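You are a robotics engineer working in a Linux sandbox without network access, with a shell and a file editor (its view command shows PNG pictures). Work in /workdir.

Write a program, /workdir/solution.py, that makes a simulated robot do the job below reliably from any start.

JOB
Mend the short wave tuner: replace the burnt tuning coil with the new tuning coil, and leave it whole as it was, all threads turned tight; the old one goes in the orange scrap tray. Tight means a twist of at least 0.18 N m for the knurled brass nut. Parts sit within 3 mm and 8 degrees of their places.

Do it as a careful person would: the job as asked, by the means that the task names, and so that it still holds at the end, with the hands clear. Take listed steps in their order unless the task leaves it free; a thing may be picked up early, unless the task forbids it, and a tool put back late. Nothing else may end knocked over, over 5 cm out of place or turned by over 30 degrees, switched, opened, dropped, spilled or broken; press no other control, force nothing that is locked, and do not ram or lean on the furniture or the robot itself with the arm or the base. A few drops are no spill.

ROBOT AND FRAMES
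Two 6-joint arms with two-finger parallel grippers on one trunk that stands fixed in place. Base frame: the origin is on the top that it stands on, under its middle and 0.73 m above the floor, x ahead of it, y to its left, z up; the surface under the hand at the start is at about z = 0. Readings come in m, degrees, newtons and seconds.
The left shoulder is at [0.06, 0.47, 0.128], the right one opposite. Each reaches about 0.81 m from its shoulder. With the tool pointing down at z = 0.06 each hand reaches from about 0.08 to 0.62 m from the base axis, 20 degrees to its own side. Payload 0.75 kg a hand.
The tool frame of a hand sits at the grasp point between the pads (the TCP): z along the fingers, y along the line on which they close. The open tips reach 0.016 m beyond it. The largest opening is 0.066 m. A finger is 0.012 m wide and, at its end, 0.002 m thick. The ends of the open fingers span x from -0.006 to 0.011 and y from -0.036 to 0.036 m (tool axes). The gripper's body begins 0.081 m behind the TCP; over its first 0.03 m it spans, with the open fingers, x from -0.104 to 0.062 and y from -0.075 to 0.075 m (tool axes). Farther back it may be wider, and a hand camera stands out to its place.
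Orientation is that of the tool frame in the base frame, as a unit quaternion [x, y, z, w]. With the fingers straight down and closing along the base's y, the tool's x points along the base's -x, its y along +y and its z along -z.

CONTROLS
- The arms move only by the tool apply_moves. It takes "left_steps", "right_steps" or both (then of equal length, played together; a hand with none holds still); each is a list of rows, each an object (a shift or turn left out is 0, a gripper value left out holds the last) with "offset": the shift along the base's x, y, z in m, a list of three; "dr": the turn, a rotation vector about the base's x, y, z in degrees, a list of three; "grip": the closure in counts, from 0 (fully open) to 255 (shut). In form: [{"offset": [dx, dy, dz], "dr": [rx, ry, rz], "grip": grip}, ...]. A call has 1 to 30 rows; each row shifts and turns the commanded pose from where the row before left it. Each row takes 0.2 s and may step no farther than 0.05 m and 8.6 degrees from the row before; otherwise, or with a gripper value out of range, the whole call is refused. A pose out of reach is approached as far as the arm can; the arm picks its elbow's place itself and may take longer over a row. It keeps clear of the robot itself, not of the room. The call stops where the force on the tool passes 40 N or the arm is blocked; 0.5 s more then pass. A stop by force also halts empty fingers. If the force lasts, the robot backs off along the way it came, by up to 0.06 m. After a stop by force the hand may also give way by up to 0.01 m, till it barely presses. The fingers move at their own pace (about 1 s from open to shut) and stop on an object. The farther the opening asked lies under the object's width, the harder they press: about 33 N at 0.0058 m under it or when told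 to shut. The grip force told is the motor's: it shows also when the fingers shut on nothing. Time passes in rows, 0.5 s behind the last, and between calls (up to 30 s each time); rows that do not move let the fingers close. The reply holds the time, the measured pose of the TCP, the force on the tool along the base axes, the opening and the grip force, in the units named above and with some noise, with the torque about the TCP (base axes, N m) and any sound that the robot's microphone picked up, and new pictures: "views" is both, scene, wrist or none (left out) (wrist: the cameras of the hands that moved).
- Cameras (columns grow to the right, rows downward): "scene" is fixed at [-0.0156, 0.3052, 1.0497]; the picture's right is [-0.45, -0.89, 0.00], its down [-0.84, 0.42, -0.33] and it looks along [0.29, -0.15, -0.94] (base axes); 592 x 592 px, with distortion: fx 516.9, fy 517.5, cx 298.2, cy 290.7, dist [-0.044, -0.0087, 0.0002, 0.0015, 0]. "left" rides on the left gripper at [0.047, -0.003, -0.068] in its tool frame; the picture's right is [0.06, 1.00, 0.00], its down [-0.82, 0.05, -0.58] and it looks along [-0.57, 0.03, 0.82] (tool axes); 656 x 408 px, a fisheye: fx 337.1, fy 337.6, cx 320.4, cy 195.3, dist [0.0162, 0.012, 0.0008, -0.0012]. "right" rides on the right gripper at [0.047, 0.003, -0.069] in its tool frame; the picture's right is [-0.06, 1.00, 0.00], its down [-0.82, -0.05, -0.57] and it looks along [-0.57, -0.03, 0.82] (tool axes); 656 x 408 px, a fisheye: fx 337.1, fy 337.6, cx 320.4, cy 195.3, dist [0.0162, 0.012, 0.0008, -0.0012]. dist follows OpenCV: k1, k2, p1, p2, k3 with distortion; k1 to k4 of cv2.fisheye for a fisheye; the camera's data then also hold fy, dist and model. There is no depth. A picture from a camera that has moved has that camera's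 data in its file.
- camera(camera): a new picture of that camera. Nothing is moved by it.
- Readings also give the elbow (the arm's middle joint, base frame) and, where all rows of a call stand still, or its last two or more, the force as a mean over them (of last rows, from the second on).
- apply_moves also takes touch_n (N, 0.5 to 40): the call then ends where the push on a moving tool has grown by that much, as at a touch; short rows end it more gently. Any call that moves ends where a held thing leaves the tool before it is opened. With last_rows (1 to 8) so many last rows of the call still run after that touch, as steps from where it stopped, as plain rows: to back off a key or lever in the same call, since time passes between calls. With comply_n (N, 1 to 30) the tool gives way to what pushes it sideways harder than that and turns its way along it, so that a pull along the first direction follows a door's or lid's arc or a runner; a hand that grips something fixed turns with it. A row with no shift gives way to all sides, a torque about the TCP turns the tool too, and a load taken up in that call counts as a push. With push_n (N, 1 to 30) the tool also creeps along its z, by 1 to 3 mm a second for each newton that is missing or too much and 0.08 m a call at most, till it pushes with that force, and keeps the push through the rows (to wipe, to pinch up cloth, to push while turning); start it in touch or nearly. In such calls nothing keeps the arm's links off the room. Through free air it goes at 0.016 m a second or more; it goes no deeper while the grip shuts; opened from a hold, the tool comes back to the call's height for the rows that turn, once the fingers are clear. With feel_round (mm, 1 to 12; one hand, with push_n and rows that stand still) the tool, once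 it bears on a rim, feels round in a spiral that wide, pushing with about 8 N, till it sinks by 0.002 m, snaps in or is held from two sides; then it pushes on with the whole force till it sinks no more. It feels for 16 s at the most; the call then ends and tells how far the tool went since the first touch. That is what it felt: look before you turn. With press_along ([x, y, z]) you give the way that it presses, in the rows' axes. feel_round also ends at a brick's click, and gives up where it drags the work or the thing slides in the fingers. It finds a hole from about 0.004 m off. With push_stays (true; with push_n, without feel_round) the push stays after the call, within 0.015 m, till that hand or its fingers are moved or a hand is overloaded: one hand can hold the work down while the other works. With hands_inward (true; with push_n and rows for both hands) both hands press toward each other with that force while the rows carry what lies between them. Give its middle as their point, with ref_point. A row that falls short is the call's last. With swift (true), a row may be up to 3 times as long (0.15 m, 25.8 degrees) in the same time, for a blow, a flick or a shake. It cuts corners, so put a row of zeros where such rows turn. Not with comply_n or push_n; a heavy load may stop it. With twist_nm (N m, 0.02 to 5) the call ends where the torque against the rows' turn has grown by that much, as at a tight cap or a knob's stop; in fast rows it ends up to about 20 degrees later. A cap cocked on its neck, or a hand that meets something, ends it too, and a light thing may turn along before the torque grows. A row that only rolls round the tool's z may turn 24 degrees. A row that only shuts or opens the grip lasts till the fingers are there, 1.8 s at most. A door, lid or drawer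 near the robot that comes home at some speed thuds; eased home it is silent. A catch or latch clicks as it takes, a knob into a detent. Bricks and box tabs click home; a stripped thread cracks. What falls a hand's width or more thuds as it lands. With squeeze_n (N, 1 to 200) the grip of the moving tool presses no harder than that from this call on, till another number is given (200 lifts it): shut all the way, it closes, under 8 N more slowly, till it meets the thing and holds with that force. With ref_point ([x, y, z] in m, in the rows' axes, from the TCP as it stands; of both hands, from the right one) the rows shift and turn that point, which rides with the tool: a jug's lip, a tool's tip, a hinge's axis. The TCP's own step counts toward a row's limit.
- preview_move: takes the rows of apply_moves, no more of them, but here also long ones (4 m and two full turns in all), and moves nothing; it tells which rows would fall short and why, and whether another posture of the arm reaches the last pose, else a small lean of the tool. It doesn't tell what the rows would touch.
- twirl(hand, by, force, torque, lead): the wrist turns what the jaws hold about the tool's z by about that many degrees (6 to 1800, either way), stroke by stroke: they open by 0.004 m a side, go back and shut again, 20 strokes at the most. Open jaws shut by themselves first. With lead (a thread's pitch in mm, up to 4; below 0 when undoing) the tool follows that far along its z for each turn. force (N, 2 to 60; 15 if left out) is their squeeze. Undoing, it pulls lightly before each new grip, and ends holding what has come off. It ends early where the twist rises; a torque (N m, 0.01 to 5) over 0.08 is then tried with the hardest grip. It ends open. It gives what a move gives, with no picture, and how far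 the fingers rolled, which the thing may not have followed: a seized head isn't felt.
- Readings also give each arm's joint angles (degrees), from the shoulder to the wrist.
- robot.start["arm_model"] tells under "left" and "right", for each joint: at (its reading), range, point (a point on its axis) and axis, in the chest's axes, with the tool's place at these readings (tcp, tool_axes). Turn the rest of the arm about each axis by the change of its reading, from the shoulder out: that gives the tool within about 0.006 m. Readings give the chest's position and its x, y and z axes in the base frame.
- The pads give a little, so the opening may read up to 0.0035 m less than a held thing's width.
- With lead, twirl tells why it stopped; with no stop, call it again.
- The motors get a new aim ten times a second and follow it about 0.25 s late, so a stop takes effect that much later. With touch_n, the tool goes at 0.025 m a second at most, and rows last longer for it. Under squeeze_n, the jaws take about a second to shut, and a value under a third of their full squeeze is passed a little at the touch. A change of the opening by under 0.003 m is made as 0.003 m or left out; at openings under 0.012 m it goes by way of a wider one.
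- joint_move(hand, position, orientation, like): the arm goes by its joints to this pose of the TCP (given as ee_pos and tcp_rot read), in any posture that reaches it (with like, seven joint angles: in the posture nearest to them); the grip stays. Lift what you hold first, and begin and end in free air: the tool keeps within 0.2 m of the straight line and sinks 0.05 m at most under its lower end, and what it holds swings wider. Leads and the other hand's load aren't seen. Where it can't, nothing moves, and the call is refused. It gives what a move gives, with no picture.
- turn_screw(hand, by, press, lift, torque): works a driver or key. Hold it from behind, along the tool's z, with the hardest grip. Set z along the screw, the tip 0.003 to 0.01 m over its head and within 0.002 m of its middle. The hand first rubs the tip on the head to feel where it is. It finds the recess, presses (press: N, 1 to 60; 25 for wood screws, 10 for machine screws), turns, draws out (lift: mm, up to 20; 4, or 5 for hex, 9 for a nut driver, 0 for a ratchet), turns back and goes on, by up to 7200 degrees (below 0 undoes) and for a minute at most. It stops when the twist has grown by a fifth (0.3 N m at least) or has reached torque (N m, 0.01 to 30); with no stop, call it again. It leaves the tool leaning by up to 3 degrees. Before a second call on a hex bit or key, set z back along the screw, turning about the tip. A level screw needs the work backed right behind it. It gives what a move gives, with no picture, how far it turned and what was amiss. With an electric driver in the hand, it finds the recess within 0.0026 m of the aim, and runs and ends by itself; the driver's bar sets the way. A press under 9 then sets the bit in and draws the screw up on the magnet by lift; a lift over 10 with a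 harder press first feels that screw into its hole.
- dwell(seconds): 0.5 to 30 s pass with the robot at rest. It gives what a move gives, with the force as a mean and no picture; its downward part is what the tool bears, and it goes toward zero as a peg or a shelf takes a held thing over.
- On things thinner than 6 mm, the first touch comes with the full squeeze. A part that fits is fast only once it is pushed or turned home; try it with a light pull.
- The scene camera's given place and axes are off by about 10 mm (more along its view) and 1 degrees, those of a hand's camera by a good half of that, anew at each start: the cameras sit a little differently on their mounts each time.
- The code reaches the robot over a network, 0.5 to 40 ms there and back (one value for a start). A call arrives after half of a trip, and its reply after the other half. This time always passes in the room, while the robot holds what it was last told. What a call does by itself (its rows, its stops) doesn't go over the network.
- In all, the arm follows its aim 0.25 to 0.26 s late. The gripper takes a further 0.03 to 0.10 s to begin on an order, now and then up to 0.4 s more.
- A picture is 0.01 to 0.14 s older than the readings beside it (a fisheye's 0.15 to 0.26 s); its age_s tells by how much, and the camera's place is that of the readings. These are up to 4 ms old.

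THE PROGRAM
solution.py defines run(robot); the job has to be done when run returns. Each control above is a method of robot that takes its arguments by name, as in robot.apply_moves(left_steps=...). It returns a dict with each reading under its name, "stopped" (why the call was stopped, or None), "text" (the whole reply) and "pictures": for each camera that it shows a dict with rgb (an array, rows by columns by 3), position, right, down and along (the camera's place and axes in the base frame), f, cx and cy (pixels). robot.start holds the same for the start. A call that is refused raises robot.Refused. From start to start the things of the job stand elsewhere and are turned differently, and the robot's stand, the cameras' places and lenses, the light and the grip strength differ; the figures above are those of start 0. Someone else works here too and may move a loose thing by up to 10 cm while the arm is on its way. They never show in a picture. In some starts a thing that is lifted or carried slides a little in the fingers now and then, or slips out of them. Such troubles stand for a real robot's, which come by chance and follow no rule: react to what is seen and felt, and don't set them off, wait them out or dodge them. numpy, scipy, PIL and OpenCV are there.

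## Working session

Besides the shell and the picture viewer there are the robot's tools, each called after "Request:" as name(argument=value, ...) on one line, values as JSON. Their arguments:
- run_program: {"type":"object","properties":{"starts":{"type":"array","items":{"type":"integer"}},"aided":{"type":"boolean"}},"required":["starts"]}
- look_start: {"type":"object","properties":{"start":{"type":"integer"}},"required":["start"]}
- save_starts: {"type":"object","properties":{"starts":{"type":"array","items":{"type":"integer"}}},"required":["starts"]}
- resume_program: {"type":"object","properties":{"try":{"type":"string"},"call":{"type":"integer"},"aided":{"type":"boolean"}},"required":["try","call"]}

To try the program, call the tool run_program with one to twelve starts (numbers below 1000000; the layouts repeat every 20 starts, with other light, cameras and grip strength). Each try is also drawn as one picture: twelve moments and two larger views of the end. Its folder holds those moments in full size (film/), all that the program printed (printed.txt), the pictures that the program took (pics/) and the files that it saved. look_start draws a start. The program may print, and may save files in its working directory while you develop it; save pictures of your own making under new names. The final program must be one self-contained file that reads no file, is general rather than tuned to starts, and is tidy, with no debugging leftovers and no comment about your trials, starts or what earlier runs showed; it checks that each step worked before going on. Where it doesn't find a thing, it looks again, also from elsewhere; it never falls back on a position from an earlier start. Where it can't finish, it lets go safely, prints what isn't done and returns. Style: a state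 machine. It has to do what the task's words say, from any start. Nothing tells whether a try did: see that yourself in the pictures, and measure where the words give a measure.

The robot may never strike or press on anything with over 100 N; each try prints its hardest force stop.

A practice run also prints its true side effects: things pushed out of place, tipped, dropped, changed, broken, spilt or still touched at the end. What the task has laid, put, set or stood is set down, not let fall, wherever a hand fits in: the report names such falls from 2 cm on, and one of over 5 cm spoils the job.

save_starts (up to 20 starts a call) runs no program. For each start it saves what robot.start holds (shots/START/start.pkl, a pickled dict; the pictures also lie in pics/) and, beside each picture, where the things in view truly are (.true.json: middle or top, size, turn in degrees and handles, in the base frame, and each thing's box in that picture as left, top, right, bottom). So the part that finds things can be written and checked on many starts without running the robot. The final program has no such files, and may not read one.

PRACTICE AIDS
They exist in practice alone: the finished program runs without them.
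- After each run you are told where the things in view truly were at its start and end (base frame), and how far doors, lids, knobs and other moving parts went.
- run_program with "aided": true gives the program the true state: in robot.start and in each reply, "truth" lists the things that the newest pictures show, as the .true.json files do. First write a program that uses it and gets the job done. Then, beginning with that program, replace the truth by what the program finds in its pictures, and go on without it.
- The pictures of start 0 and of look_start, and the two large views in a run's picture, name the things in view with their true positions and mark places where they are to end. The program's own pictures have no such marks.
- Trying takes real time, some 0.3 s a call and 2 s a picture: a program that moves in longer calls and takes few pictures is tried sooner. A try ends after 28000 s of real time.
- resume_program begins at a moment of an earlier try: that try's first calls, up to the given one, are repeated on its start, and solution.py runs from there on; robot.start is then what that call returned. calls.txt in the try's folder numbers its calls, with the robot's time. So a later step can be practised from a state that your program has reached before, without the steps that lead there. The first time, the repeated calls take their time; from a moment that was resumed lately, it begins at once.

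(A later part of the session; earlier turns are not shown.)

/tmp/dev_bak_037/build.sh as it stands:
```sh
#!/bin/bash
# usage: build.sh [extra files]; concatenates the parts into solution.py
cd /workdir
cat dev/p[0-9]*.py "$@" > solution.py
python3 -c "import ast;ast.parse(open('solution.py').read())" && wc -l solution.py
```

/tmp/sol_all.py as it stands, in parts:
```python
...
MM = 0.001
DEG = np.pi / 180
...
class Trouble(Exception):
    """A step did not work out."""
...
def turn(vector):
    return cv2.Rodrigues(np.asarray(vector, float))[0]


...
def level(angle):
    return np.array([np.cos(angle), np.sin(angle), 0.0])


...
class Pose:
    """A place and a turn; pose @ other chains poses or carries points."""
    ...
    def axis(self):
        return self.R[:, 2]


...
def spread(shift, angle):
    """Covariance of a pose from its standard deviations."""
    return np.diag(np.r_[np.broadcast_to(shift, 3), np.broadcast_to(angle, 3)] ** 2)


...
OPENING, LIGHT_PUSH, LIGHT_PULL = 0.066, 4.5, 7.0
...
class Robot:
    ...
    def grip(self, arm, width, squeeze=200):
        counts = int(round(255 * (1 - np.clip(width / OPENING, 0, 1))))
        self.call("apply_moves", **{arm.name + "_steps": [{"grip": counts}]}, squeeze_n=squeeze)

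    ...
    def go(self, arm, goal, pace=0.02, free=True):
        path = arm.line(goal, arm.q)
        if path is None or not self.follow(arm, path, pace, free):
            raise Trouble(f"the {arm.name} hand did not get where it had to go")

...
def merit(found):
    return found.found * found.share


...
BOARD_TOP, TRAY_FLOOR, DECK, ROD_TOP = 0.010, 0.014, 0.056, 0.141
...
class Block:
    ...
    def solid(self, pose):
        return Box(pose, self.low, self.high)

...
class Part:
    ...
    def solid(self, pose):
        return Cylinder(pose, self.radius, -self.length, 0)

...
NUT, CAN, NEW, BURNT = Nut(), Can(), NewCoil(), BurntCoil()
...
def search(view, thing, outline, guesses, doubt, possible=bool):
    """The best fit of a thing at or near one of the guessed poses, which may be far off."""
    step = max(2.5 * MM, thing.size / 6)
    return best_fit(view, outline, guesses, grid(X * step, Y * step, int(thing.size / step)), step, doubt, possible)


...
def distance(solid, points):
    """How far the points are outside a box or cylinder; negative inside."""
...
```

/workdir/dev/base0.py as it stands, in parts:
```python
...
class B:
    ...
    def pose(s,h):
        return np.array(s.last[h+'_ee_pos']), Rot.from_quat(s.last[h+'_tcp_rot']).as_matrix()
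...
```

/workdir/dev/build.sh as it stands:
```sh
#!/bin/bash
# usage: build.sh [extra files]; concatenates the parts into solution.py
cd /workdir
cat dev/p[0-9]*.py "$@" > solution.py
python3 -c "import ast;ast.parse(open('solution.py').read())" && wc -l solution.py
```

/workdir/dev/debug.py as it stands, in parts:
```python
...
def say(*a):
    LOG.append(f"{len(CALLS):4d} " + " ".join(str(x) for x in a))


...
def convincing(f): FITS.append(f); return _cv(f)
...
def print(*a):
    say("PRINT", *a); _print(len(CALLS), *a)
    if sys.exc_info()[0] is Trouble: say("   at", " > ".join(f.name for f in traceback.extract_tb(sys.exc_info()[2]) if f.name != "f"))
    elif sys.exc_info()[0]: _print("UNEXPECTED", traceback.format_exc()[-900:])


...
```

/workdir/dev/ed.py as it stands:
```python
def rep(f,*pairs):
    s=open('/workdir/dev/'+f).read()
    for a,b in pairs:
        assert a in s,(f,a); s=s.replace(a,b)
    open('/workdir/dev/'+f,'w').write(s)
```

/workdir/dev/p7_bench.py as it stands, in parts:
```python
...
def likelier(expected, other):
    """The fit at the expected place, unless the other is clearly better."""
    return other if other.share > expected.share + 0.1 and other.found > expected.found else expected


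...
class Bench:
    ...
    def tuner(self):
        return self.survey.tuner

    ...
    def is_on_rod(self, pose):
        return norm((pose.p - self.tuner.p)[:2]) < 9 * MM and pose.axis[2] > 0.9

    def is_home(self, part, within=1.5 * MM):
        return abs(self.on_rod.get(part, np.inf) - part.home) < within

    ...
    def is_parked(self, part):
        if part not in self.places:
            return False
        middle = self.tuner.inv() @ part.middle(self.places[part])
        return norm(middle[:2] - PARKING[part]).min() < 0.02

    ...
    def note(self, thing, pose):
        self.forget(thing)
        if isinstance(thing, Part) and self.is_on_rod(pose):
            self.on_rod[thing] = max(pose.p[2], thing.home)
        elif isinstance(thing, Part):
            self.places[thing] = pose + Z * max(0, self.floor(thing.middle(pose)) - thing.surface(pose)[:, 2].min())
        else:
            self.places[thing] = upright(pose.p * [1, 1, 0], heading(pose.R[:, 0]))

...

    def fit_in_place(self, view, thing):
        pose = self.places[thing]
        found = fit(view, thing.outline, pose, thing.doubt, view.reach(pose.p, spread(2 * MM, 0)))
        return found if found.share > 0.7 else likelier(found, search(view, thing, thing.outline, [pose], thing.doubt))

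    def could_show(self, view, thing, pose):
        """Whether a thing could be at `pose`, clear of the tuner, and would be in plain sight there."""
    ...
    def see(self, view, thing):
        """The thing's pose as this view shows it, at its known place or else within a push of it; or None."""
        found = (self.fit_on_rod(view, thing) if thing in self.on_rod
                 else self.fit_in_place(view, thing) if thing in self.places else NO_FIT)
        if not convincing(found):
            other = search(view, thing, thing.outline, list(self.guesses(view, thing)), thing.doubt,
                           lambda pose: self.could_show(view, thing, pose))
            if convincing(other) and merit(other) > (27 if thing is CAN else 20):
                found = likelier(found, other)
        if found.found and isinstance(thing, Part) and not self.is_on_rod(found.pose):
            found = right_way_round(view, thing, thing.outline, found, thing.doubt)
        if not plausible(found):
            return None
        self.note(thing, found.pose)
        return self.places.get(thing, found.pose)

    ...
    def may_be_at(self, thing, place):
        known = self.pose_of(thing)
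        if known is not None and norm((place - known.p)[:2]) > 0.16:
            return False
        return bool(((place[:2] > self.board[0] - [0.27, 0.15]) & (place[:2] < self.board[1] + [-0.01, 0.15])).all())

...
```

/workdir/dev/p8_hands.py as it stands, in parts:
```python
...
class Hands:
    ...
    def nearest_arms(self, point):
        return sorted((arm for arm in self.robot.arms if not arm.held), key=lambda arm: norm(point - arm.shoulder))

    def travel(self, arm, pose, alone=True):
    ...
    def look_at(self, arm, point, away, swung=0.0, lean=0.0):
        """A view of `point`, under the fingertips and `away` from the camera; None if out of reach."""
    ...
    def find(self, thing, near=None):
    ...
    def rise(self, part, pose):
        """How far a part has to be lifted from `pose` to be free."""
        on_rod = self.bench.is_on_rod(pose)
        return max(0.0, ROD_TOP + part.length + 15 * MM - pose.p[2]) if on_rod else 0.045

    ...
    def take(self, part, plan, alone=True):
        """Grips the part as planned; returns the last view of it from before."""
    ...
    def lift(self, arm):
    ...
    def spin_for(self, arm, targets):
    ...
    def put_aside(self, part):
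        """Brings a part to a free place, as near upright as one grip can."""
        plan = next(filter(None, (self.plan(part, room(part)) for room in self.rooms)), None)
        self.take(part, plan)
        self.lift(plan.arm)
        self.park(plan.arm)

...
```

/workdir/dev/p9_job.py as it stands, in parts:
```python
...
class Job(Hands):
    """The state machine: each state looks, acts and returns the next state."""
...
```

View /tmp/m.png

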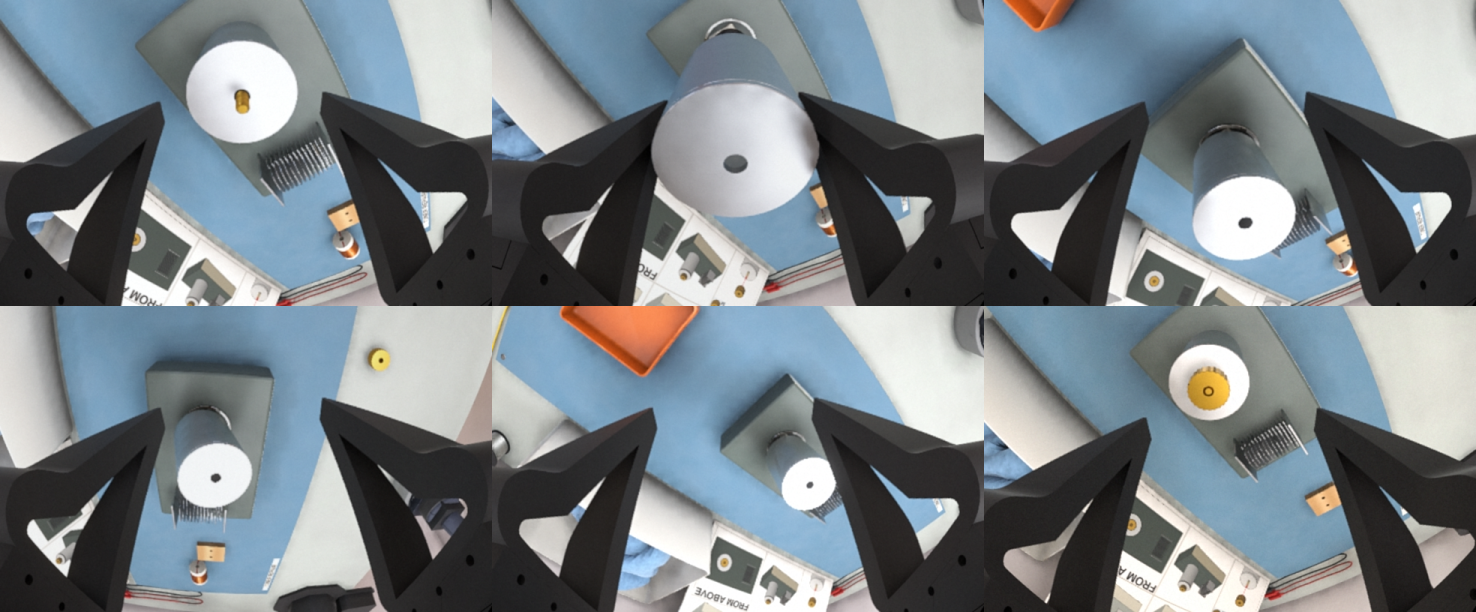

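```bash
cd /workdir; sed -n '/^class Can/,$p' dev/p4_things.py; sed -n '/^def fit(/,$p' dev/p3_vision.py; cat dev/lib.py
```

```text
class Can(Part):
    name, colour = "can", staticmethod(is_pale)
    radius, height, grip_depth, beyonds = 26.05 * MM, 72 * MM, 20 * MM, (7 * MM,)
    mouth, home, loose, squeeze = 2 * MM, 0.128, 0.128, 14

    def held_outline(self, eye):
        return self.outline(eye, mirror_edge)

    def outline(self, eye, test=grey_edge):
        edges = cylinder_outline(eye, self.radius, -self.height, 0, test, 5 * MM)
        if faces(eye, 0.0, 1):
            edges[0] = ring(self.radius, 0, either(test, meets(is_board, is_pale)), 64)
        if faces(eye, -self.height, -1):
            edges[1] = ring(self.radius - 0.5 * MM, -self.height, either(mouth_edge, grey_edge), 64)
        if norm(eye) < 0.32 and (faces(eye, 0.0, 1) or norm(eye[:2]) < -0.27 * eye[2]):
            edges.append(bore(BORE, 0.0 if eye[2] > 0 else -2 * MM, hole_edge, 30))
        return edges


class Coil(Part):
    radius, height, grip_depth, beyonds = 16 * MM, 52 * MM, 19 * MM, (7 * MM, 11 * MM, 14 * MM)
    mouth, home, loose, pins = 52 * MM, 0.118, 0.126, 8 * MM


class NewCoil(Coil):
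    name, colour = "new coil", staticmethod(is_orange)

    def outline(self, eye):
        first, last, joint = -12 * MM, -44 * MM, meets(is_grey, is_orange)
        return (cylinder_outline(eye, self.radius, -self.height, 0, grey_edge)[:2] + holes(eye, self.height)
                + flanks(eye, self.radius, first, 0, grey_edge)
                + flanks(eye, self.radius, -self.height, last, grey_edge)
                + flanks(eye, self.radius + 0.3 * MM, last, first, winding_edge)
                + [seam(eye, self.radius, first, -Z, joint), seam(eye, self.radius, last, Z, joint)])


class BurntCoil(Coil):
    name, colour = "burnt coil", staticmethod(is_burnt)

    def held_outline(self, eye):
        return self.outline(eye, either(ends(is_burnt), dark_edge)) + holes(eye, self.height, test=pit_edge)

    def outline(self, eye, test=ends(is_burnt)):
        return cylinder_outline(eye, self.radius, -self.height, 0, test)


NUT, CAN, NEW, BURNT = Nut(), Can(), NewCoil(), BurntCoil()
TUNER = Block("tuner", is_case, (-0.06, -0.055, 0.016), (0.06, 0.135, DECK), 4 * MM, meets(is_case, is_board))
TRAY = Block("scrap tray", is_orange, (-0.05, -0.065, BOARD_TOP), (0.05, 0.065, 0.04), 4 * MM, ends(is_orange))
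STAND = Block("coil stand", is_wood, (-0.025, -0.025, BOARD_TOP), (0.025, 0.025, 0.02), 0.5 * MM, ends(is_wood))


def rod_outline(eye, low):
    """The rod from its chamfered tip down to the height `low`."""
    high = ROD_TOP - 1.8 * MM
    return (flanks(eye, ROD_RADIUS, low, high, ends(is_brass), max(0.8 * MM, (high - low) / 20))
            + [half_ring(eye, 1.9 * MM, ROD_TOP, ends(is_brass), False, 20)])


def stripe_heading(view, pose):
    """The heading of the red stripe on a coil's top face, which lies over its pins; or None."""
    angles, radii = np.arange(0, 360) * DEG, np.linspace(6, 13, 8) * MM
    flat = radii[:, None] * np.stack([np.cos(angles), np.sin(angles), 0 * angles], 1)[:, None]
    pixels = view.project(upright(pose.p) @ flat)
    colours = view.colours(pixels)
    redness = np.where(view.shows(pixels) & ~is_brass(colours), -greenness(colours) - blueness(colours) / 3, np.nan)
    redness = np.nan_to_num(redness - np.nanmedian(redness)).mean(1)
    profile = gaussian_filter1d(redness[:180] + redness[180:], 3, mode="wrap")
    weights = np.maximum(profile - profile.max() / 2, 0)
    return np.angle(weights @ np.exp(2j * angles[:180])) / 2 if profile.max() > 0.04 else None


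def patches(view, thing):
    """Pixels in the middle of patches that have the thing's colour, those of about its size first."""
    mask = thing.colour(cv2.blur(view.image, (3, 3))).astype(np.uint8)
    mask = cv2.morphologyEx(mask, cv2.MORPH_CLOSE, np.ones((5, 5), np.uint8)) * (view.hidden == 0)
    depth = cv2.distanceTransform(np.pad(mask, 1), cv2.DIST_L2, 5)[1:-1, 1:-1]
    peaks = (depth > 2.5) & (depth == cv2.dilate(depth, np.ones((15, 15), np.uint8)))
    pixels = np.argwhere(peaks)[:, ::-1].astype(float)
    places = view.at_height(pixels, 0.03)
    sizes = depth[peaks] * norm(places - view.pose.p) / view.focal[0] / thing.size
    chosen = []
    for k in np.argsort(np.abs(sizes - 0.9)):
        apart = all(norm(places[k] - places[other]) > 1.3 * thing.size for other in chosen)
        if apart and 0.18 < sizes[k] < 2.2 and norm(places[k] - view.pose.p) < min(0.6, 30 * thing.size):
            chosen.append(k)
    return pixels[chosen]


def search(view, thing, outline, guesses, doubt, possible=bool):
    """The best fit of a thing at or near one of the guessed poses, which may be far off."""
    step = max(2.5 * MM, thing.size / 6)
    return best_fit(view, outline, guesses, grid(X * step, Y * step, int(thing.size / step)), step, doubt, possible)


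def fit(view, outline, guess, doubt, reach):
    """The pose near `guess` (covariance `doubt`) at which an outline lies on the picture's edges.

    Blur and glare make things look a little larger or smaller; that swelling is fitted too.
    """
    pose, swelling, prior = guess, 0.0, block_diag(np.linalg.inv(doubt), SWELLING ** -2)
    for reach in [r for r in (48, 32, 20, 12, 7, 4) if r <= reach] + [3, 3]:
        rows, offsets = measure(view, outline, pose, reach)
        change, noise = np.r_[np.zeros(6), swelling], max(0.6, reach / 6)
        for scale in np.geomspace(reach * 0.7, max(0.8, reach / 5), 6):
            misses = offsets - (rows @ change)[:, None]
            misses = np.clip(misses[np.arange(len(rows)), np.abs(misses).argmin(1)], -1e3, 1e3)
            weights = 1 / (1 + (misses / scale) ** 2) ** 2 / noise ** 2
            information = rows.T @ (rows * weights[:, None])
            from_guess = np.r_[pose.change_from(guess), 0] + change
            change += np.linalg.solve(information + prior, rows.T @ (weights * misses) - prior @ from_guess)
        pose, swelling = pose.moved(change[:6]), change[6]
    found = int((np.abs(misses) < 1.2).sum())
    lost = np.outer(information[6, :6], information[6, :6]) / (information + prior)[6, 6]
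    return Fit(pose, information[:6, :6] - lost, found, found / max(len(rows), 1))


def match(view, outline, pose, shifts, depth):
    """Scores each shift of a thing from `pose` by the colours `depth` inside and outside its outline."""
    passed, shown = np.zeros(len(shifts)), np.full(len(shifts), 10)
    for edges in outline(pose.inv() @ view.pose.p):
        if len(edges.points):
            points = pose @ edges.points[::2]
            along, outward = edges.along[::2] @ pose.R.T, edges.outward[::2] @ pose.R.T
            across = unit(cross(along, points - view.pose.p))
            across *= depth * np.sign((across * outward).sum(1))[:, None]
            inside, outside = (view.project(points + side * across + shifts[:, None]) for side in (-1, 1))
            seen = view.shows(inside) & view.shows(outside)
            passed += (seen & edges.test(view.colours(inside), view.colours(outside))).sum(1)
            shown += seen.sum(1)
    return passed / shown


def merit(found):
    return found.found * found.share


def best_fit(view, outline, guesses, shifts, depth, doubt, possible=bool):
    """The best possible fit from the most promising of the guesses, each tried at all shifts."""
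    scores = [match(view, outline, guess, shifts, depth) for guess in guesses]
    ranked = sorted(zip(scores, guesses), key=lambda pair: -pair[0].max())
    starts = islice(filter(possible, (guess + shifts[score.argmax()] for score, guess in ranked)), 4)
    fits = [fit(view, outline, start, doubt, view.reach(start.p, spread(depth, 0))) for start in starts]
    return max((found for found in fits if possible(found.pose)), key=merit, default=NO_FIT)


def grid(u, v, count):
    steps = np.arange(-count, count + 1)
    return (steps[:, None, None] * u + steps[:, None] * v).reshape(-1, 3)


def segment(a, b, outward, test, step=4 * MM):
    count = max(2, int(norm(b - a) / step))
    points = a + (np.arange(count)[:, None] + 0.5) / count * (b - a)
    return Edges(points, np.tile(unit(b - a), (count, 1)), np.tile(outward, (count, 1)), test)


def ring(radius, z, test, count=48):
    angles = np.arange(count) * 2 * np.pi / count
    outward = np.stack([np.cos(angles), np.sin(angles), 0 * angles], 1)
    return Edges(radius * outward + Z * z, cross(Z, outward), outward, test)


def only(edges, keep):
    return Edges(edges.points[keep], edges.along[keep], edges.outward[keep], edges.test)


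def half_ring(eye, radius, z, test, near, count=48):
    """The half of a cylinder's rim that faces the eye, or the other half."""
    edges = ring(radius, z, test, count)
    facing = (unit(eye[:2] - edges.points[:, :2]) * edges.outward[:, :2]).sum(1)
    return only(edges, facing > 0.12 if near else facing < -0.12)


def flanks(eye, radius, low, high, test, step=2 * MM):
    """The two straight sides of a cylinder round the z axis."""
    if norm(eye[:2]) < 1.05 * radius:
        return []
    aside = np.arccos(radius / norm(eye[:2]))
    outwards = [level(heading(eye) + side * aside) for side in (1, -1)]
    return [segment(radius * o + Z * low, radius * o + Z * high, o, test, step) for o in outwards]


def seam(eye, radius, z, outward, test):
    """The visible half of a circle on a cylinder's side."""
    edges = half_ring(eye, radius, z, test, True)
    return edges._replace(outward=np.tile(outward, (len(edges.points), 1)))


def cylinder_outline(eye, radius, low, high, test, step=2 * MM):
    """The silhouette of a cylinder round the z axis: its top end, its bottom end and its sides."""
    rims = [half_ring(eye, radius, z, test, False) if (eye[2] - z) * way > 0 else seam(eye, radius, z, way * Z, test)
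            for z, way in ((high, 1), (low, -1))]
    return rims + flanks(eye, radius, low, high, test, step)


def box_outline(eye, low, high, rounding, test):
    """The silhouette of a box with rounded edges."""
    low, high, edges = low + rounding, high - rounding, []
    for k, s, t in product(range(3), (-1, 1), (-1, 1)):
        i, j = (k + 1) % 3, (k + 2) % 3
        a = low.copy()
        a[i], a[j] = (high if s > 0 else low)[i], (high if t > 0 else low)[j]
        sight = eye - a
        if (sight[i] * s > rounding) != (sight[j] * t > rounding):
            along = np.eye(3)[k]
            outward = unit(cross(along, sight))
            outward *= np.sign(outward[i] * s + outward[j] * t)
            a += rounding * outward
            edges.append(segment(a, a + along * (high - low), outward, test))
    return edges


import glob,sys,pickle
sys.path.insert(0,'/workdir/dev')
src=''.join(open(f).read() for f in sorted(glob.glob('/workdir/dev/p[0-9]*.py')))
open('/tmp/sol_all.py','w').write(src)
exec(compile(src,'/tmp/sol_all.py','exec'))
from mont import mont
np.set_printoptions(precision=2,suppress=True,linewidth=200)
class Link:
    def __init__(s,start): s.start=start
def draw(view,outline,pose,sc=1,flip=True,im=None,col=(0,255,0)):
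    if im is None:
        im=cv2.resize(np.clip(view.image[:,:,::-1]*255,0,255).astype(np.uint8),None,fx=sc,fy=sc,interpolation=cv2.INTER_CUBIC)
    for e in outline(pose.inv()@view.pose.p):
        if len(e.points)==0: continue
        px=view.project(pose@e.points); ok=view.shows(px)
        for p,o in zip(px,ok): cv2.circle(im,tuple(int(x) for x in np.clip((p+0.5)*sc-0.5,-1e4,1e4)*16),14,col if o else (0,0,255),-1,cv2.LINE_AA,4)
    return im[::-1,::-1].copy() if flip else im
def mmdeg(d): return np.r_[d[:3]*1e3,d[3:]/DEG]
def fit_dims(groups,model,P,prior=None,iters=6,doubt=None,verbose=True):
    """groups: list of (views,pose). Gauss-Newton over dims P and per-group poses."""
    P=P.copy(); poses=[g[1] for g in groups]; doubt=spread(5*MM,3*DEG) if doubt is None else doubt
    for it in range(iters):
        reach=[7,7,4,4,3,3,3,3][it]
        n=len(P); H=np.zeros((n+6*len(groups),)*2); b=np.zeros(len(H)); res=[]
        for gi,(views,g0) in enumerate(groups):
            pose=poses[gi]
            for v in views:
                eye=pose.inv()@v.pose.p; E=model(P)(eye)
                dE=[model(P+1e-6*np.eye(n)[k])(eye) for k in range(n)]
                for ei,e in enumerate(E):
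                    if len(e.points)==0 or any(len(d[ei].points)!=len(e.points) for d in dE): continue
                    seen=v.shows(v.project(pose@e.points))
                    if not seen.any(): continue
                    rows,off=measure(v,lambda _:[e],pose,reach)
                    m=off[np.arange(len(off)),np.abs(off).argmin(1)]; m=np.clip(m,-1e3,1e3)
                    J=np.zeros((len(m),len(H))); J[:,n+6*gi:n+6*gi+6]=rows
                    for k in range(n): J[:,k]=(rows[:,:3]*(((dE[k][ei].points-e.points)/1e-6)[seen]@pose.R.T)).sum(1)
                    w=1/(1+(m/max(0.8,reach/3))**2)**2/0.5**2
                    H+=J.T@(J*w[:,None]); b+=J.T@(w*m); res+=list(m)
            s=slice(n+6*gi,n+6*gi+6); Pi=np.linalg.inv(doubt); H[s,s]+=Pi; b[s]-=Pi@pose.change_from(g0)
        pr=np.full(n,3*MM) if prior is None else prior
        H[:n,:n]+=np.diag(1/pr**2)
        d=np.linalg.solve(H,b); P+=d[:n]; poses=[p.moved(d[n+6*i:n+6*i+6]) for i,p in enumerate(poses)]
        res=np.array(res)
        if verbose: print(P*1e3,(np.abs(res)<1).mean().round(2),np.median(np.abs(res)).round(2))
    return P,poses
def rep(f,*pairs):
    s=open('/workdir/dev/'+f).read()
    for a,b in pairs:
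        assert a in s,(f,a); s=s.replace(a,b)
    open('/workdir/dev/'+f,'w').write(s)

PARTS={p.name:p for p in (NUT,CAN,NEW,BURNT,TRAY,STAND,TUNER)}
class Run:
        s.d=pickle.load(open(f'/workdir/runs/{path}/views.pkl','rb')); s.views=s.d['views']; s.calls=s.d['calls']
    def at(s,call):
        """(job, view, record) as they were just before the view at this call was used"""
        v=min(s.views,key=lambda v:abs(v['call']-call))
        job=Job(Link(s.d['start'])); arm=getattr(job.robot,v['arm']); b=job.bench
        arm.q,arm.width,arm.errors=v['q'],v['width'],v['errors']
        b.survey.tuner=Pose(*v['tuner']); b.survey.knows_tuner=True
        b.on_rod={PARTS[n]:z for n,z in v['on_rod'].items()}; b.places={PARTS[n]:Pose(*x) for n,x in v['places'].items()}
        if v['held']: arm.held=Hold(PARTS[v['held'][0]],Pose(*v['held'][1:]))
        return job,View(v['pic'],arm,v['gain']),v
def grid_im(ims,cols,path):
    h=max(i.shape[0] for i in ims); w=max(i.shape[1] for i in ims)
    out=np.zeros((h*((len(ims)+cols-1)//cols),w*cols,3),np.uint8)
    for k,i in enumerate(ims): out[h*(k//cols):h*(k//cols)+i.shape[0],w*(k%cols):w*(k%cols)+i.shape[1]]=i
    cv2.imwrite(path,out)
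def crop_at(im,v,p,sc,h=220):
    c=(v.size-1-v.project(p))*sc; x,y=int(c[0]),int(c[1]); im=cv2.copyMakeBorder(im,600,600,600,600,0); return im[max(0,y+600-h):y+600+h,max(0,x+600-h):x+600+h]
```

```bash
cd /workdir; cat dev/x9.py; cat dev/p6_room.py
```

```text
# ======================= experiment: far nut, coil on its rim, nut taken upside down =======================
_TILTS, _rwr = TILTS, right_way_round
DONE = set()
def relay(job, part, targets):
    global TILTS
    job.find(part)
    TILTS = np.array([40, -40, 45, -45, 50, -50, 55, -55, 130, -130, 135, -135, 140, -140, 125, -125]) * DEG
    plan = job.plan(part, targets())
    TILTS = _TILTS
    plan = plan or job.plan(part, targets())
    say("MISCHIEF", part.name)
    job.take(part, plan); job.lift(plan.arm); job.set_down(plan.arm, targets)
def far_nut(job):
    relay(job, NUT, lambda: [NUT.lying(np.array([0.02, 0.21 * np.sign(job.bench.tuner.p[1] - 0.02), 0]), w * DEG) for w in range(0, 360, 30)])
    job.bench.forget(NUT); job.dropped_at = np.array([0.2, 0.0, 0.03])
    raise Trouble("mischief")
def rim_coil(job):
    plan = job.plan(NEW); job.take(NEW, plan); job.lift(plan.arm); say("MISCHIEF rim")
    job.troubles = 5
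    raise Trouble("mischief")
def blind_nut(job):
    global right_way_round
    relay(job, NUT, lambda: job.lying_room(NUT)); relay(job, NUT, lambda: job.inverted_room(NUT))
    job.bench.places[NUT] = NUT.standing(job.bench.places[NUT].p)
    right_way_round = lambda view, part, outline, found, doubt: _rwr(view, part, outline, found, doubt) if view.arm.held else found
    try:
        job.lay_on(NUT)
    finally:
        right_way_round = _rwr
def hook(name, action):
    orig = getattr(Job, name)
    def f(self):
        if name not in DONE:
            DONE.add(name); action(self)
        return orig(self)
    f.__doc__ = orig.__doc__
    setattr(Job, name, f)
hook("take_off_can", far_nut)
hook("lay_on_nut", blind_nut)
# ---------------------------------------------------------------- free space

# Spheres (x, y, z, radius) that cover a finger, y counted from its pad, and the rest of a hand.
FINGER_SPHERES = np.array([[1, 1.5, 14, 3], [6, 1.5, 14, 3], [-1, 3, 6, 4], [6, 3, 6, 4], [-3, 4, -3, 5], [7, 4, -3, 5],
                           [-8, 8, -18, 9], [9, 8, -18, 9], [-12, 15, -42, 15], [15, 15, -42, 15],
                           [0, 20, -68, 22]]) * MM
HAND_SPHERES = np.array([[0, -58, -95, 23], [0, -29, -95, 24], [0, 0, -95, 24], [0, 29, -95, 24], [0, 58, -95, 23],
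                         [51, 0, -75, 18], [32, 0, -100, 20], [-58, 0, -120, 27], [-88, 8, -120, 27],
                         [-88, -8, -120, 27], [0, 0, -135, 40], [0, 0, -200, 40]]) * MM

Box = namedtuple("Box", "pose low high")
Cylinder = namedtuple("Cylinder", "pose radius low high")


def distance(solid, points):
    """How far the points are outside a box or cylinder; negative inside."""
    local = (points - solid.pose.p) @ solid.pose.R
    if isinstance(solid, Box):
        beyond = np.maximum(solid.low - local, local - solid.high)
    else:
        beyond = np.stack([norm(local[:, :2]) - solid.radius,
                           np.maximum(solid.low - local[:, 2], local[:, 2] - solid.high)], 1)
    return norm(np.maximum(beyond, 0)) + np.minimum(beyond.max(1), 0)


def finger_spheres(width):
    finger = FINGER_SPHERES + [0, width / 2, 0, 0]
    return np.vstack([finger, finger * [1, -1, 1, 1]])


def hand_spheres(arm):
    """Spheres that cover the hand as it is now, and what it holds."""
    load = arm.held.part.surface(arm.held.grasp.inv()) if arm.held else np.zeros((0, 3))
    return np.vstack([finger_spheres(arm.width), HAND_SPHERES, np.c_[load, np.zeros(len(load))]])


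def cloud(arm, postures, spheres):
    """The hand's spheres and the forearm's, in the base frame, at all the postures."""
    rows = []
    for q in postures:
        tool, joints, _ = arm.true_chain(q)
        forearm = np.linspace(joints[4], joints[2], 6)[1:]
        rows += [np.c_[tool @ spheres[:, :3], spheres[:, 3]], np.c_[forearm, [0.04] * 5]]
    return np.vstack(rows)


def hand_cloud(arm, poses, width):
    return cloud(arm, arm.postures(poses), np.vstack([finger_spheres(width), HAND_SPHERES]))


def cloud_gap(one, other):
    return (cdist(one[:, :3], other[:, :3]) - one[:, 3:] - other[:, 3]).min()


def clearance(arm, postures, spheres, solids, other=None):
    """The least gap, over the postures, between the arm and the solids or the other arm."""
    swept = cloud(arm, postures, spheres)
    gaps = [(distance(solid, swept[:, :3]) - swept[:, 3]).min() for solid in solids]
    if other is not None:
        gaps.append(cloud_gap(swept, cloud(other, [other.q], hand_spheres(other))) - 0.012)
    return min(gaps)


def route(arm, goal, solids, other, margin=0.015):
    """Postures that lead to posture `goal` over all solids, lifted no higher than needed; or None."""
    spheres = hand_spheres(arm)
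    ends = clearance(arm, [arm.q, goal], spheres, solids, other)
    lift = np.array([0, -1, 0, 0, 0.7, 0]) * DEG
    for first, second in sorted(product((0, 5, 11, 19, 30), repeat=2), key=sum):
        corners = [arm.q, arm.q + first * lift, goal + second * lift, goal]
        path = [q for a, b in zip(corners, corners[1:]) if (a != b).any()
                for q in np.linspace(a, b, 2 + int(np.abs((b - a) * [2, 2, 1.5, 1, 1, 0.5]).max() / (4 * DEG)))[1:]]
        path = np.clip(path or [goal], *arm.limits.T)
        if clearance(arm, path, spheres, solids, other) >= min(margin, ends - 1 * MM):
            return list(path)
    return None


def strain_of(arm, poses, width, solids):
    """How awkward a row of nearby tool poses is for the arm; infinite if it is impossible."""
    if poses[0].axis[2] > -0.42:
        return np.inf
    postures = arm.postures(poses)
    ease = min(arm.ease(q) for q in postures)
    if ease < 1 * DEG:
        return np.inf
    finger_gap = clearance(arm, postures, finger_spheres(width), solids)
    hand_gap = clearance(arm, postures, HAND_SPHERES, solids)
    if finger_gap < 0.7 * MM or hand_gap < 4 * MM:
        return np.inf
    lacks = np.maximum([(14 - ease / DEG) / 8, (20 - hand_gap / MM) / 12, (3 - finger_gap / MM) / 2], 0)
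    return lacks @ lacks + 0.3 * (postures[0][5] / np.pi) ** 2 + 0.15 * postures[0][3] ** 2
```

```bash
cd /workdir/dev; export PYTHONPATH=.:$PYTHONPATH; python3 - <<'EOF'
from ed import rep
rep('p7_bench.py',
('''    def is_home(self, part, within''','''    def hangs_on_rod(self, part, pose):
        """Whether it is the can, come down over the rod but with its hole beside the tip."""
        tip = self.tuner.p + Z * ROD_TOP
        return part is CAN and pose.axis[2] > 0.75 and distance(CAN.solid(pose), tip[None])[0] < 3 * MM

    def is_home(self, part, within'''),
("        if isinstance(thing, Part) and self.is_on_rod(pose):\n            self.on_rod[thing]", "        if isinstance(thing, Part) and self.is_on_rod(pose) and not self.hangs_on_rod(thing, pose):\n            self.on_rod[thing]"),
('''    def fit_in_place(self, view, thing):
''','''    def fit_hanging_can(self, view):
        leans = [np.eye(3)] + [turn(level(way * DEG) * lean * DEG) for lean in (9, 18, 27) for way in range(0, 360, 45)]
        guesses = [Pose(self.tuner.p + Z * (ROD_TOP - depth), lean) @ Pose(Z * CAN.height / 2)
                   for depth in (35 * MM, 15 * MM, -5 * MM) for lean in leans]
        return search(view, CAN, CAN.outline, guesses, spread(6 * MM, 6 * DEG), partial(self.hangs_on_rod, CAN))

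    def fit_in_place(self, view, thing):
'''),
('''        if not convincing(found):
            other = search(view, thing, thing.outline, list(self.guesses(view, thing)), thing.doubt,
                           lambda pose: self.could_show(view, thing, pose))
            if convincing(other) and merit(other) > (27 if thing is CAN else 20):
                found = likelier(found, other)
        if found.found and isinstance(thing, Part) and not self.is_on_rod(found.pose):
''','''        others = []
        if not convincing(found):
            others.append(search(view, thing, thing.outline, list(self.guesses(view, thing)), thing.doubt,
                                 lambda pose: self.could_show(view, thing, pose)))
        if thing is CAN and found.share < 0.7 and self.may_be_at(CAN, self.tuner.p):
            others.append(self.fit_hanging_can(view))
        for other in others:
            if convincing(other) and merit(other) > (27 if thing is CAN else 20):
                found = likelier(found, other)
        if found.found and isinstance(thing, Part) and not self.is_round_rod(thing, found.pose):
'''),
('''    def is_home(self, part, within''','''    def is_round_rod(self, part, pose):
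        return self.is_on_rod(pose) or self.hangs_on_rod(part, pose)

    def is_home(self, part, within'''))
rep('p8_hands.py',
('''        on_rod = self.bench.is_on_rod(pose)
        return max(0.0, ROD_TOP + part.length + 15 * MM - pose.p[2]) if on_rod else 0.045''',
'''        round_rod = self.bench.is_round_rod(part, pose)
        return max(0.0, ROD_TOP + part.length + 15 * MM - pose.p[2]) if round_rod else 0.045'''))
EOF
cat > x11.py <<'EOF'


# ======================= experiment: can let go beside the rod's tip; whole sweep =======================
_take_off_can = Job.take_off_can
RNG = np.random.default_rng()
LEFT = [6, 9, 12, 15, 19]
def mischief(job):
    """taking off the can"""
    robot, bench = job.robot, job.bench
    job.find(CAN)
    if not LEFT:
        if not bench.is_parked(CAN):
            job.put_aside(CAN); return job.take_off_can
        spots = [(x, y + bench.tuner.p[1]) for x in (0.22, 0.34, 0.46) for y in (-0.34, 0.42)] + list(product((0.02, 0.11), (-0.27, -0.13, 0.13, 0.27)))
        for x, y in spots:
            point = np.array([x, y, 0.02])
            for arm in job.nearest_arms(point):
                try:
                    v = job.look_at(arm, point, 0.3); say("SWEEP", point * 1e3, arm.name, bool(v), arm.q / DEG)
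                    if v: break
                except Trouble as t:
                    print("SWEEP", point * 1e3, arm.name, t, arm.q / DEG); job.resting.clear()
        return None
    plan = job.plan(CAN, [bench.tuner + Z * CAN.loose])
    if plan is None:
        job.put_aside(CAN); return job.take_off_can
    job.take(CAN, plan); arm = plan.arm; job.lift(arm)
    offset = LEFT.pop(0) * MM * level(RNG.uniform(0, 6.28))
    spun = job.spin_for(arm, [bench.tuner + Z * CAN.loose])
    job.travel(arm, (spun + offset) @ arm.held.grasp + Z * job.rise(CAN, spun))
    robot.go(arm, (spun + offset) @ arm.held.grasp + Z * (job.rise(CAN, spun) - 12 * MM), 0.01)
    print("MISCHIEF", offset * 1e3)
    robot.grip(arm, OPENING)
    raise Trouble("mischief")
Job.take_off_can = mischief
EOF
cd ..; dev/build.sh dev/debug.py dev/x11.py; awk 'length>120' dev/p[0-9]*.py
```

```text
2408 solution.py
```

Request:
run_program(starts=[219,200,202], aided=true)

```text
start 219: the program ran to its end; ended at 477 s after 343 calls; force stops 0; side effects: none; picture: runs/041_start219/film.png
truly, at the start (base frame, m): screening can middle [0.345, -0.09, 0.092], turned -90.0 degrees; new tuning coil middle [0.364, 0.26, 0.026], turned 175.0 degrees; knurled brass nut middle [0.345, -0.09, 0.134], turned -90.0 degrees; orange scrap tray top [0.345, -0.33, 0.014], turned -90.0 degrees; tuner case middle [0.345, -0.05, 0.076], turned -90.0 degrees; orange scrap tray middle [0.345, -0.33, 0.025], turned -90.0 degrees; tuner repair board middle [0.365, -0.05, 0.01], turned -90.0 degrees; blue antistatic t-shirt middle [0.635, -0.168, 0.049], its own corners (two of the hem, then the upper outer ends) [[0.543, -0.176, 0.01], [0.645, -0.148, 0.007], [0.554, -0.296, 0.017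], [0.567, -0.108, 0.006]], the middle of its top edge [0.743, -0.199, 0.01], 12% lying open; washing basket middle [0.643, -0.19, 0.06], turned -90.0 degrees; yellow measuring lead middle [0.462, -0.522, 0.002]; tuner leaflet middle [0.645, 0.178, 0.133], turned -90.0 degrees; blue measuring lead middle [0.461, -0.575, 0.002]; yellow test plug middle [0.592, -0.508, 0.007], turned -90.0 degrees
truly, at the end (base frame, m): screening can middle [0.242, -0.217, 0.046], turned 120.0 degrees; new tuning coil middle [0.364, 0.26, 0.026], turned 177.0 degrees; knurled brass nut middle [0.16, -0.173, 0.007], turned -67.0 degrees; burnt tuning coil middle [0.345, -0.09, 0.088], turned -90.0 degrees; orange scrap tray top [0.345, -0.33, 0.014], turned -90.0 degrees; orange scrap tray middle [0.345, -0.33, 0.025], turned -90.0 degrees; yellow measuring lead middle [0.462, -0.522, 0.002]; blue measuring lead middle [0.461, -0.575, 0.002]; yellow test plug middle [0.592, -0.508, 0.007], turned -90.0 degrees; tuner case middle [0.345, -0.05, 0.076], turned -90.0 degrees; yellow test plug middle [0.592, -0.536, 0.007], turned -90.0 degrees; blue test plug middle [0.592, -0.561, 0.007], turned -90.0 degrees; tuner repair board middle [0.365, -0.05, 0.01], turned -90.0 degrees; blue test plug middle [0.592, -0.589, 0.007], turned -90.0 degrees
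156 MISCHIEF [ 5.  -3.3  0. ]
157 Trouble in taking off the can: mischief
182 MISCHIEF [2.  8.8 0. ]
183 Trouble in taking off the can: mischief
210 MISCHIEF [-12.   -1.1   0. ]
211 Trouble in taking off the can: mischief
234 MISCHIEF [-14.3   4.7   0. ]
235 Trouble in taking off the can: mischief
258 MISCHIEF [17.8 -6.5  0. ]
259 Trouble in taking off the can: mischief
299 SWEEP [220.  329.9  20. ] left the left hand did not get where it had to go [ 28.4 -31.1 120.6  -1.   91.2   1.2]
328 SWEEP [ 20. 130.  20.] left the left hand did not get where it had to go [ 38.6 -25.5 119.9  -1.   82.9   1.2]
330 SWEEP [ 20. 270.  20.] left the left hand did not get where it had to go [ 38.6 -25.5 120.   -0.8  83.7   0.9]
343 SWEEP [110. 270.  20.] left the left hand did not get where it had to go [ 79.1 -21.7 110.2  -1.3  93.1   0.7]
343 The tuner is mended.

start 200: the program ran to its end; ended at 664 s after 440 calls; force stops 0; side effects: none; picture: runs/041_start200/film.png
truly, at the start (base frame, m): screening can middle [0.345, 0.06, 0.092], turned -90.0 degrees; new tuning coil middle [0.284, 0.272, 0.026], turned -174.0 degrees; knurled brass nut middle [0.345, 0.06, 0.134], turned -90.0 degrees; orange scrap tray top [0.345, -0.18, 0.014], turned -90.0 degrees; tuner case middle [0.345, 0.1, 0.076], turned -90.0 degrees; tuner repair board middle [0.365, 0.1, 0.01], turned -90.0 degrees; orange scrap tray middle [0.345, -0.18, 0.025], turned -90.0 degrees; tuner leaflet middle [0.645, 0.328, 0.133], turned -90.0 degrees; blue antistatic t-shirt middle [0.635, -0.018, 0.049], its own corners (two of the hem, then the upper outer ends) [[0.543, -0.026, 0.01], [0.645, 0.002, 0.007], [0.554, -0.146, 0.017], [0.567, 0.042, 0.006]], the middle of its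 top edge [0.743, -0.049, 0.01], 12% lying open; washing basket middle [0.643, -0.04, 0.06], turned -90.0 degrees; yellow measuring lead middle [0.462, -0.372, 0.002]
truly, at the end (base frame, m): screening can middle [0.23, -0.03, 0.046], turned 16.0 degrees; new tuning coil middle [0.284, 0.272, 0.026], turned -174.0 degrees; knurled brass nut middle [0.159, 0.143, 0.007], turned -102.0 degrees; burnt tuning coil middle [0.344, 0.06, 0.088], turned -91.0 degrees; orange scrap tray top [0.345, -0.18, 0.014], turned -90.0 degrees; blue measuring lead middle [0.461, -0.425, 0.002]; yellow measuring lead middle [0.462, -0.372, 0.002]; orange scrap tray middle [0.345, -0.18, 0.025], turned -90.0 degrees; blue test plug middle [0.592, -0.411, 0.007], turned -90.0 degrees; yellow test plug middle [0.592, -0.386, 0.007], turned -90.0 degrees; blue test plug middle [0.592, -0.439, 0.007], turned -90.0 degrees; yellow test plug middle [0.592, -0.358, 0.007], turned -90.0 degrees; tuner case middle [0.344, 0.1, 0.076], turned -91.0 degrees; tuner repair board middle [0.365, 0.1, 0.01], turned -90.0 degrees
159 MISCHIEF [5.8 1.7 0. ]
160 Trouble in taking off the can: mischief
184 MISCHIEF [-8.7  2.1  0. ]
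185 Trouble in taking off the can: mischief
209 MISCHIEF [ 1.1 11.9  0. ]
210 Trouble in taking off the can: mischief
235 MISCHIEF [ -4.  -14.5   0. ]
236 Trouble in taking off the can: mischief
313 Trouble in getting the hands free and finding what is lost: the can is nowhere to be seen
338 MISCHIEF [-12.  -14.7   0. ]
339 Trouble in taking off the can: mischief
349 Trouble in getting the hands free and finding what is lost: the tuner is not where it was
440 The tuner is mended.

start 202: the program ran to its end; ended at 819 s after 507 calls; force stops 0; side effects: none; picture: runs/041_start202/film.png
truly, at the start (base frame, m): screening can middle [0.345, -0.04, 0.092], turned -90.0 degrees; new tuning coil middle [0.265, 0.208, 0.026], turned 176.0 degrees; knurled brass nut middle [0.345, -0.04, 0.134], turned -90.0 degrees; orange scrap tray top [0.345, -0.28, 0.014], turned -90.0 degrees; tuner case middle [0.345, 0.0, 0.076], turned -90.0 degrees; orange scrap tray middle [0.345, -0.28, 0.025], turned -90.0 degrees; tuner repair board middle [0.365, 0.0, 0.01], turned -90.0 degrees; tuner leaflet middle [0.645, 0.228, 0.133], turned -90.0 degrees; blue antistatic t-shirt middle [0.635, -0.118, 0.049], its own corners (two of the hem, then the upper outer ends) [[0.543, -0.126, 0.01], [0.645, -0.098, 0.007], [0.554, -0.246, 0.017], [0.567, -0.058, 0.006]], the middle of its top edge [0.743, -0.149, 0.01], 12% lying open; washing basket middle [0.643, -0.14, 0.06], turned -90.0 degrees; yellow measuring lead middle [0.462, -0.472, 0.002]
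truly, at the end (base frame, m): screening can middle [0.36, -0.02, 0.132], turned -37.0 degrees; new tuning coil middle [0.265, 0.207, 0.026], turned 175.0 degrees; knurled brass nut middle [0.161, -0.125, 0.007], turned -87.0 degrees; burnt tuning coil middle [0.345, -0.04, 0.088], turned -90.0 degrees; orange scrap tray top [0.345, -0.28, 0.014], turned -90.0 degrees; orange scrap tray middle [0.345, -0.28, 0.025], turned -90.0 degrees; yellow measuring lead middle [0.462, -0.472, 0.002]; black measuring lead middle [0.461, 0.472, 0.002]; blue measuring lead middle [0.461, -0.525, 0.002]; red measuring lead middle [0.461, 0.525, 0.002]; yellow test plug middle [0.592, -0.458, 0.007], turned -90.0 degrees; black test plug middle [0.592, 0.458, 0.007], turned -90.0 degrees; yellow test plug middle [0.592, -0.486, 0.007], turned -90.0 degrees; black test plug middle [0.592, 0.486, 0.007], turned -90.0 degrees; blue test plug middle [0.592, -0.511, 0.007], turned -90.0 degrees; red test plug middle [0.592, 0.511, 0.007], turned -90.0 degrees
169 MISCHIEF [6. 0. 0.]
170 Trouble in taking off the can: mischief
193 MISCHIEF [ 5.8 -6.9  0. ]
194 Trouble in taking off the can: mischief
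219 MISCHIEF [ -0.3 -12.    0. ]
220 Trouble in taking off the can: mischief
241 MISCHIEF [10.2 11.   0. ]
242 Trouble in taking off the can: mischief
275 Trouble in taking off the can: the left hand did not get where it had to go
292 Trouble in taking off the can: the can is not where it was
300 Trouble in getting the hands free and finding what is lost: the tuner is not where it was
316 Trouble in taking off the can: the can is not where it was
330 Trouble in taking off the can: the left hand did not get where it had to go
345 Trouble in taking off the can: the left hand did not get where it had to go
362 Trouble in taking off the can: the can is not where it was
378 Trouble in taking off the can: the can is not where it was
386 Trouble in getting the hands free and finding what is lost: the tuner is not where it was
402 Trouble in taking off the can: the can is not where it was
418 Trouble in taking off the can: the can is not where it was
434 Trouble in taking off the can: the can is not where it was
450 Trouble in taking off the can: the can is not where it was
466 Trouble in taking off the can: the can is not where it was
474 Trouble in getting the hands free and finding what is lost: the tuner is not where it was
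490 Trouble in taking off the can: the can is not where it was
506 Trouble in taking off the can: the can is not where it was
507 Not done: taking off the can, and the steps after it.
```

```bash
cd /workdir; for s in 219 200 202; do echo "== $s"; awk '/MISCHIEF/{n=0} /MISCHIEF|see can/{if(n++<4)print}' runs/041_start$s/log.txt | tail -n +5 | cut -c1-125; done; grep -B3 "PRINT SWEEP" runs/041_start219/log.txt | cut -c1-330
```

```text
== 219
 164   see can 107/0.76 [353.2 -92.2 142.7]  err [ 2.5  0.  -0.6] tilt 11/11
 167   see can 98/0.77 [353.  -92.2 143.2]  err [ 2.4 -0.  -0.1] tilt 11/11
 182 PRINT MISCHIEF [2.  8.8 0. ]
 187   see can 100/0.72 [352.1 -84.6 143.4]  err [2.7 0.2 0.1] tilt 11/12
 190   see can 98/0.70 [352.5 -84.3 142.5]  err [ 2.6  0.4 -0.7] tilt 12/12
 193   see can 97/0.76 [352.3 -84.8 143. ]  err [ 2.5 -0.4 -0.2] tilt 12/12
 210 PRINT MISCHIEF [-12.   -1.1   0. ]
 215   see can 115/0.83 [346.4 -81.6 142.9]  err [ 2.8 -0.1  0.9] tilt 14/14
 218   see can 102/0.73 [346.7 -81.3 141.8]  err [ 3.   0.2 -0.2] tilt 14/14
 221   see can 102/0.80 [346.3 -81.7 142.1]  err [ 2.6 -0.3  0.2] tilt 14/14
 234 PRINT MISCHIEF [-14.3   4.7   0. ]
 239   see can 93/0.78 [ 347.  -107.   140.6]  err [ 1.8 -0.4  1.1] tilt 17/17
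 242   see can 106/0.92 [ 347.1 -106.6  139.5]  err [ 2.6 -1.4 -0.3] tilt 15/17
 245   see can 112/0.90 [ 347.3 -106.7  140.5]  err [ 2.7 -0.3  1. ] tilt 17/17
 258 PRINT MISCHIEF [17.8 -6.5  0. ]
 263   see can 87/0.74 [347.3 -74.1 139.7]  err [ 2.5 -0.5  0.3] tilt 17/17
 266   see can 99/0.71 [347.7 -74.  139.5]  err [ 2.8 -0.1 -0.1] tilt 16/17
 269   see can 106/0.77 [347.5 -74.7 140.3]  err [ 2.6 -0.8  0.7] tilt 16/17
== 200
 167   see can 98/0.70 [344.3  58.8 142.9]  err [-5.3 -1.9 -0.5] tilt 10/10
 170   see can 102/0.80 [344.2  58.6 143.5]  err [-5.2 -2.3  0. ] tilt 10/10
 184 PRINT MISCHIEF [-8.7  2.1  0. ]
 189   see can 100/0.74 [330.3  59.1 142.8]  err [-5.8 -1.3  0.7] tilt 13/13
 192   see can 105/0.86 [330.2  59.2 142.6]  err [-5.9 -1.4  0.5] tilt 13/13
 195   see can 105/0.84 [330.3  59.1 142.5]  err [-5.7 -1.5  0.4] tilt 13/13
 209 PRINT MISCHIEF [ 1.1 11.9  0. ]
 214   see can 100/0.83 [321.5  56.6 139.6]  err [-4.9 -0.6  0.6] tilt 19/19
 217   see can 113/0.86 [321.7  56.6 139.6]  err [-4.8 -1.3  0.5] tilt 19/19
 220   see can 108/0.86 [321.8  56.9 139.4]  err [-4.7 -1.6  0.3] tilt 19/19
 235 PRINT MISCHIEF [ -4.  -14.5   0. ]
 240   see can 0/0.00 None  
 243   see can 0/0.00 None  
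 247   see can 0/0.00 None  
 338 PRINT MISCHIEF [-12.  -14.7   0. ]
 343   see can 93/0.78 [333.1  62.9 143.9]  err [-5.3 -1.6  0.3] tilt 9/9
 353   see can 105/0.92 [340.3  67.3 141.3]  err [-0.7  1.1 -1. ] tilt 11/14
 356   see can 99/0.77 [338.4  66.2 140.1]  err [ 0.7  0.7 -1.9] tilt 13/14
== 202
 177   see can 104/0.74 [354.5 -41.1 142.9]  err [ 1.4 -4.3  0.9] tilt 14/14
 180   see can 102/0.73 [354.2 -40.7 143.5]  err [ 1.3 -3.9  1.6] tilt 14/14
 193 PRINT MISCHIEF [ 5.8 -6.9  0. ]
 198   see can 103/0.74 [354.6 -48.7 143.2]  err [ 0.7 -3.7  1.3] tilt 14/14
 201   see can 108/0.78 [355.2 -48.8 142.6]  err [ 1.3 -4.1  0.7] tilt 14/14
 204   see can 105/0.81 [354.5 -48.4 142.9]  err [ 0.6 -3.3  1. ] tilt 14/14
 219 PRINT MISCHIEF [ -0.3 -12.    0. ]
 224   see can 94/0.68 [345.9 -44.3 129.3] rod err [ 0.8 -4.5  1.3] tilt 0/0
 227   see can 97/0.78 [346.7 -44.4 129.2] rod err [ 1.7 -4.4  1.2] tilt 0/0
 230   see can 98/0.75 [346.3 -43.6 128.6] rod err [ 1.1 -3.6  0.6] tilt 0/0
 241 PRINT MISCHIEF [10.2 11.   0. ]
 246   see can 0/0.00 None  
 249   see can 0/0.00 None  
 252   see can 0/0.00 None  
 297 view 48 right
 297 SWEEP [ 220.  -430.1   20. ] right True [ 16.2 -47.1 126.5   1.4 101.3   5.4]
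 299 !! ['the left upper arm leant on something, up to 44 N', 'hardest press of base, trunk or arm so far: 42 N', 'stops so far: 1', 'stopped in row 5 (left hand): the arm was blocked (upper arm on something outside); the commanded pose is now the measured one']
 299 PRINT SWEEP [220.  329.9  20. ] left the left hand did not get where it had to go [ 28.4 -31.1 120.6  -1.   91.2   1.2]
--
 326 SWEEP [  20. -130.   20.] right True [ 96.7 -27.8 119.8   1.1  77.9   3.7]
 327 !! ['hardest press of base, trunk or arm so far: 42 N', 'stops so far: 1']
 328 !! ['the left upper arm leant on something, up to 40 N', 'hardest press of base, trunk or arm so far: 42 N', 'stops so far: 2', 'stopped in row 6 (left hand): the arm was blocked (upper arm on something outside); the commanded pose is now the measured one']
 328 PRINT SWEEP [ 20. 130.  20.] left the left hand did not get where it had to go [ 38.6 -25.5 119.9  -1.   82.9   1.2]
--
 328 SWEEP [ 20. 130.  20.] right False [ 17.6 -24.  119.5   1.6  85.3   3.6]
 329 !! ['the left upper arm leant on something, up to 8 N', 'hardest press of base, trunk or arm so far: 42 N', 'stops so far: 2']
 330 !! ['the left upper arm leant on something, up to 58 N', 'hardest press of base, trunk or arm so far: 56 N', 'stops so far: 3', 'stopped in row 3 (left hand): the arm was blocked (upper arm on something outside); the commanded pose is now the measured one']
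 330 PRINT SWEEP [ 20. 270.  20.] left the left hand did not get where it had to go [ 38.6 -25.5 120.   -0.8  83.7   0.9]
--
 342 view 58 left
 342 SWEEP [110. 130.  20.] left True [ 81.5 -12.9 102.7  -1.5  91.    1.5]
 343 !! ['the left upper arm leant on something, up to 44 N', 'hardest press of base, trunk or arm so far: 56 N', 'stops so far: 4', 'stopped in row 5 (left hand): the arm was blocked (upper arm on something outside); the commanded pose is now the measured one']
 343 PRINT SWEEP [110. 270.  20.] left the left hand did not get where it had to go [ 79.1 -21.7 110.2  -1.3  93.1   0.7]
```

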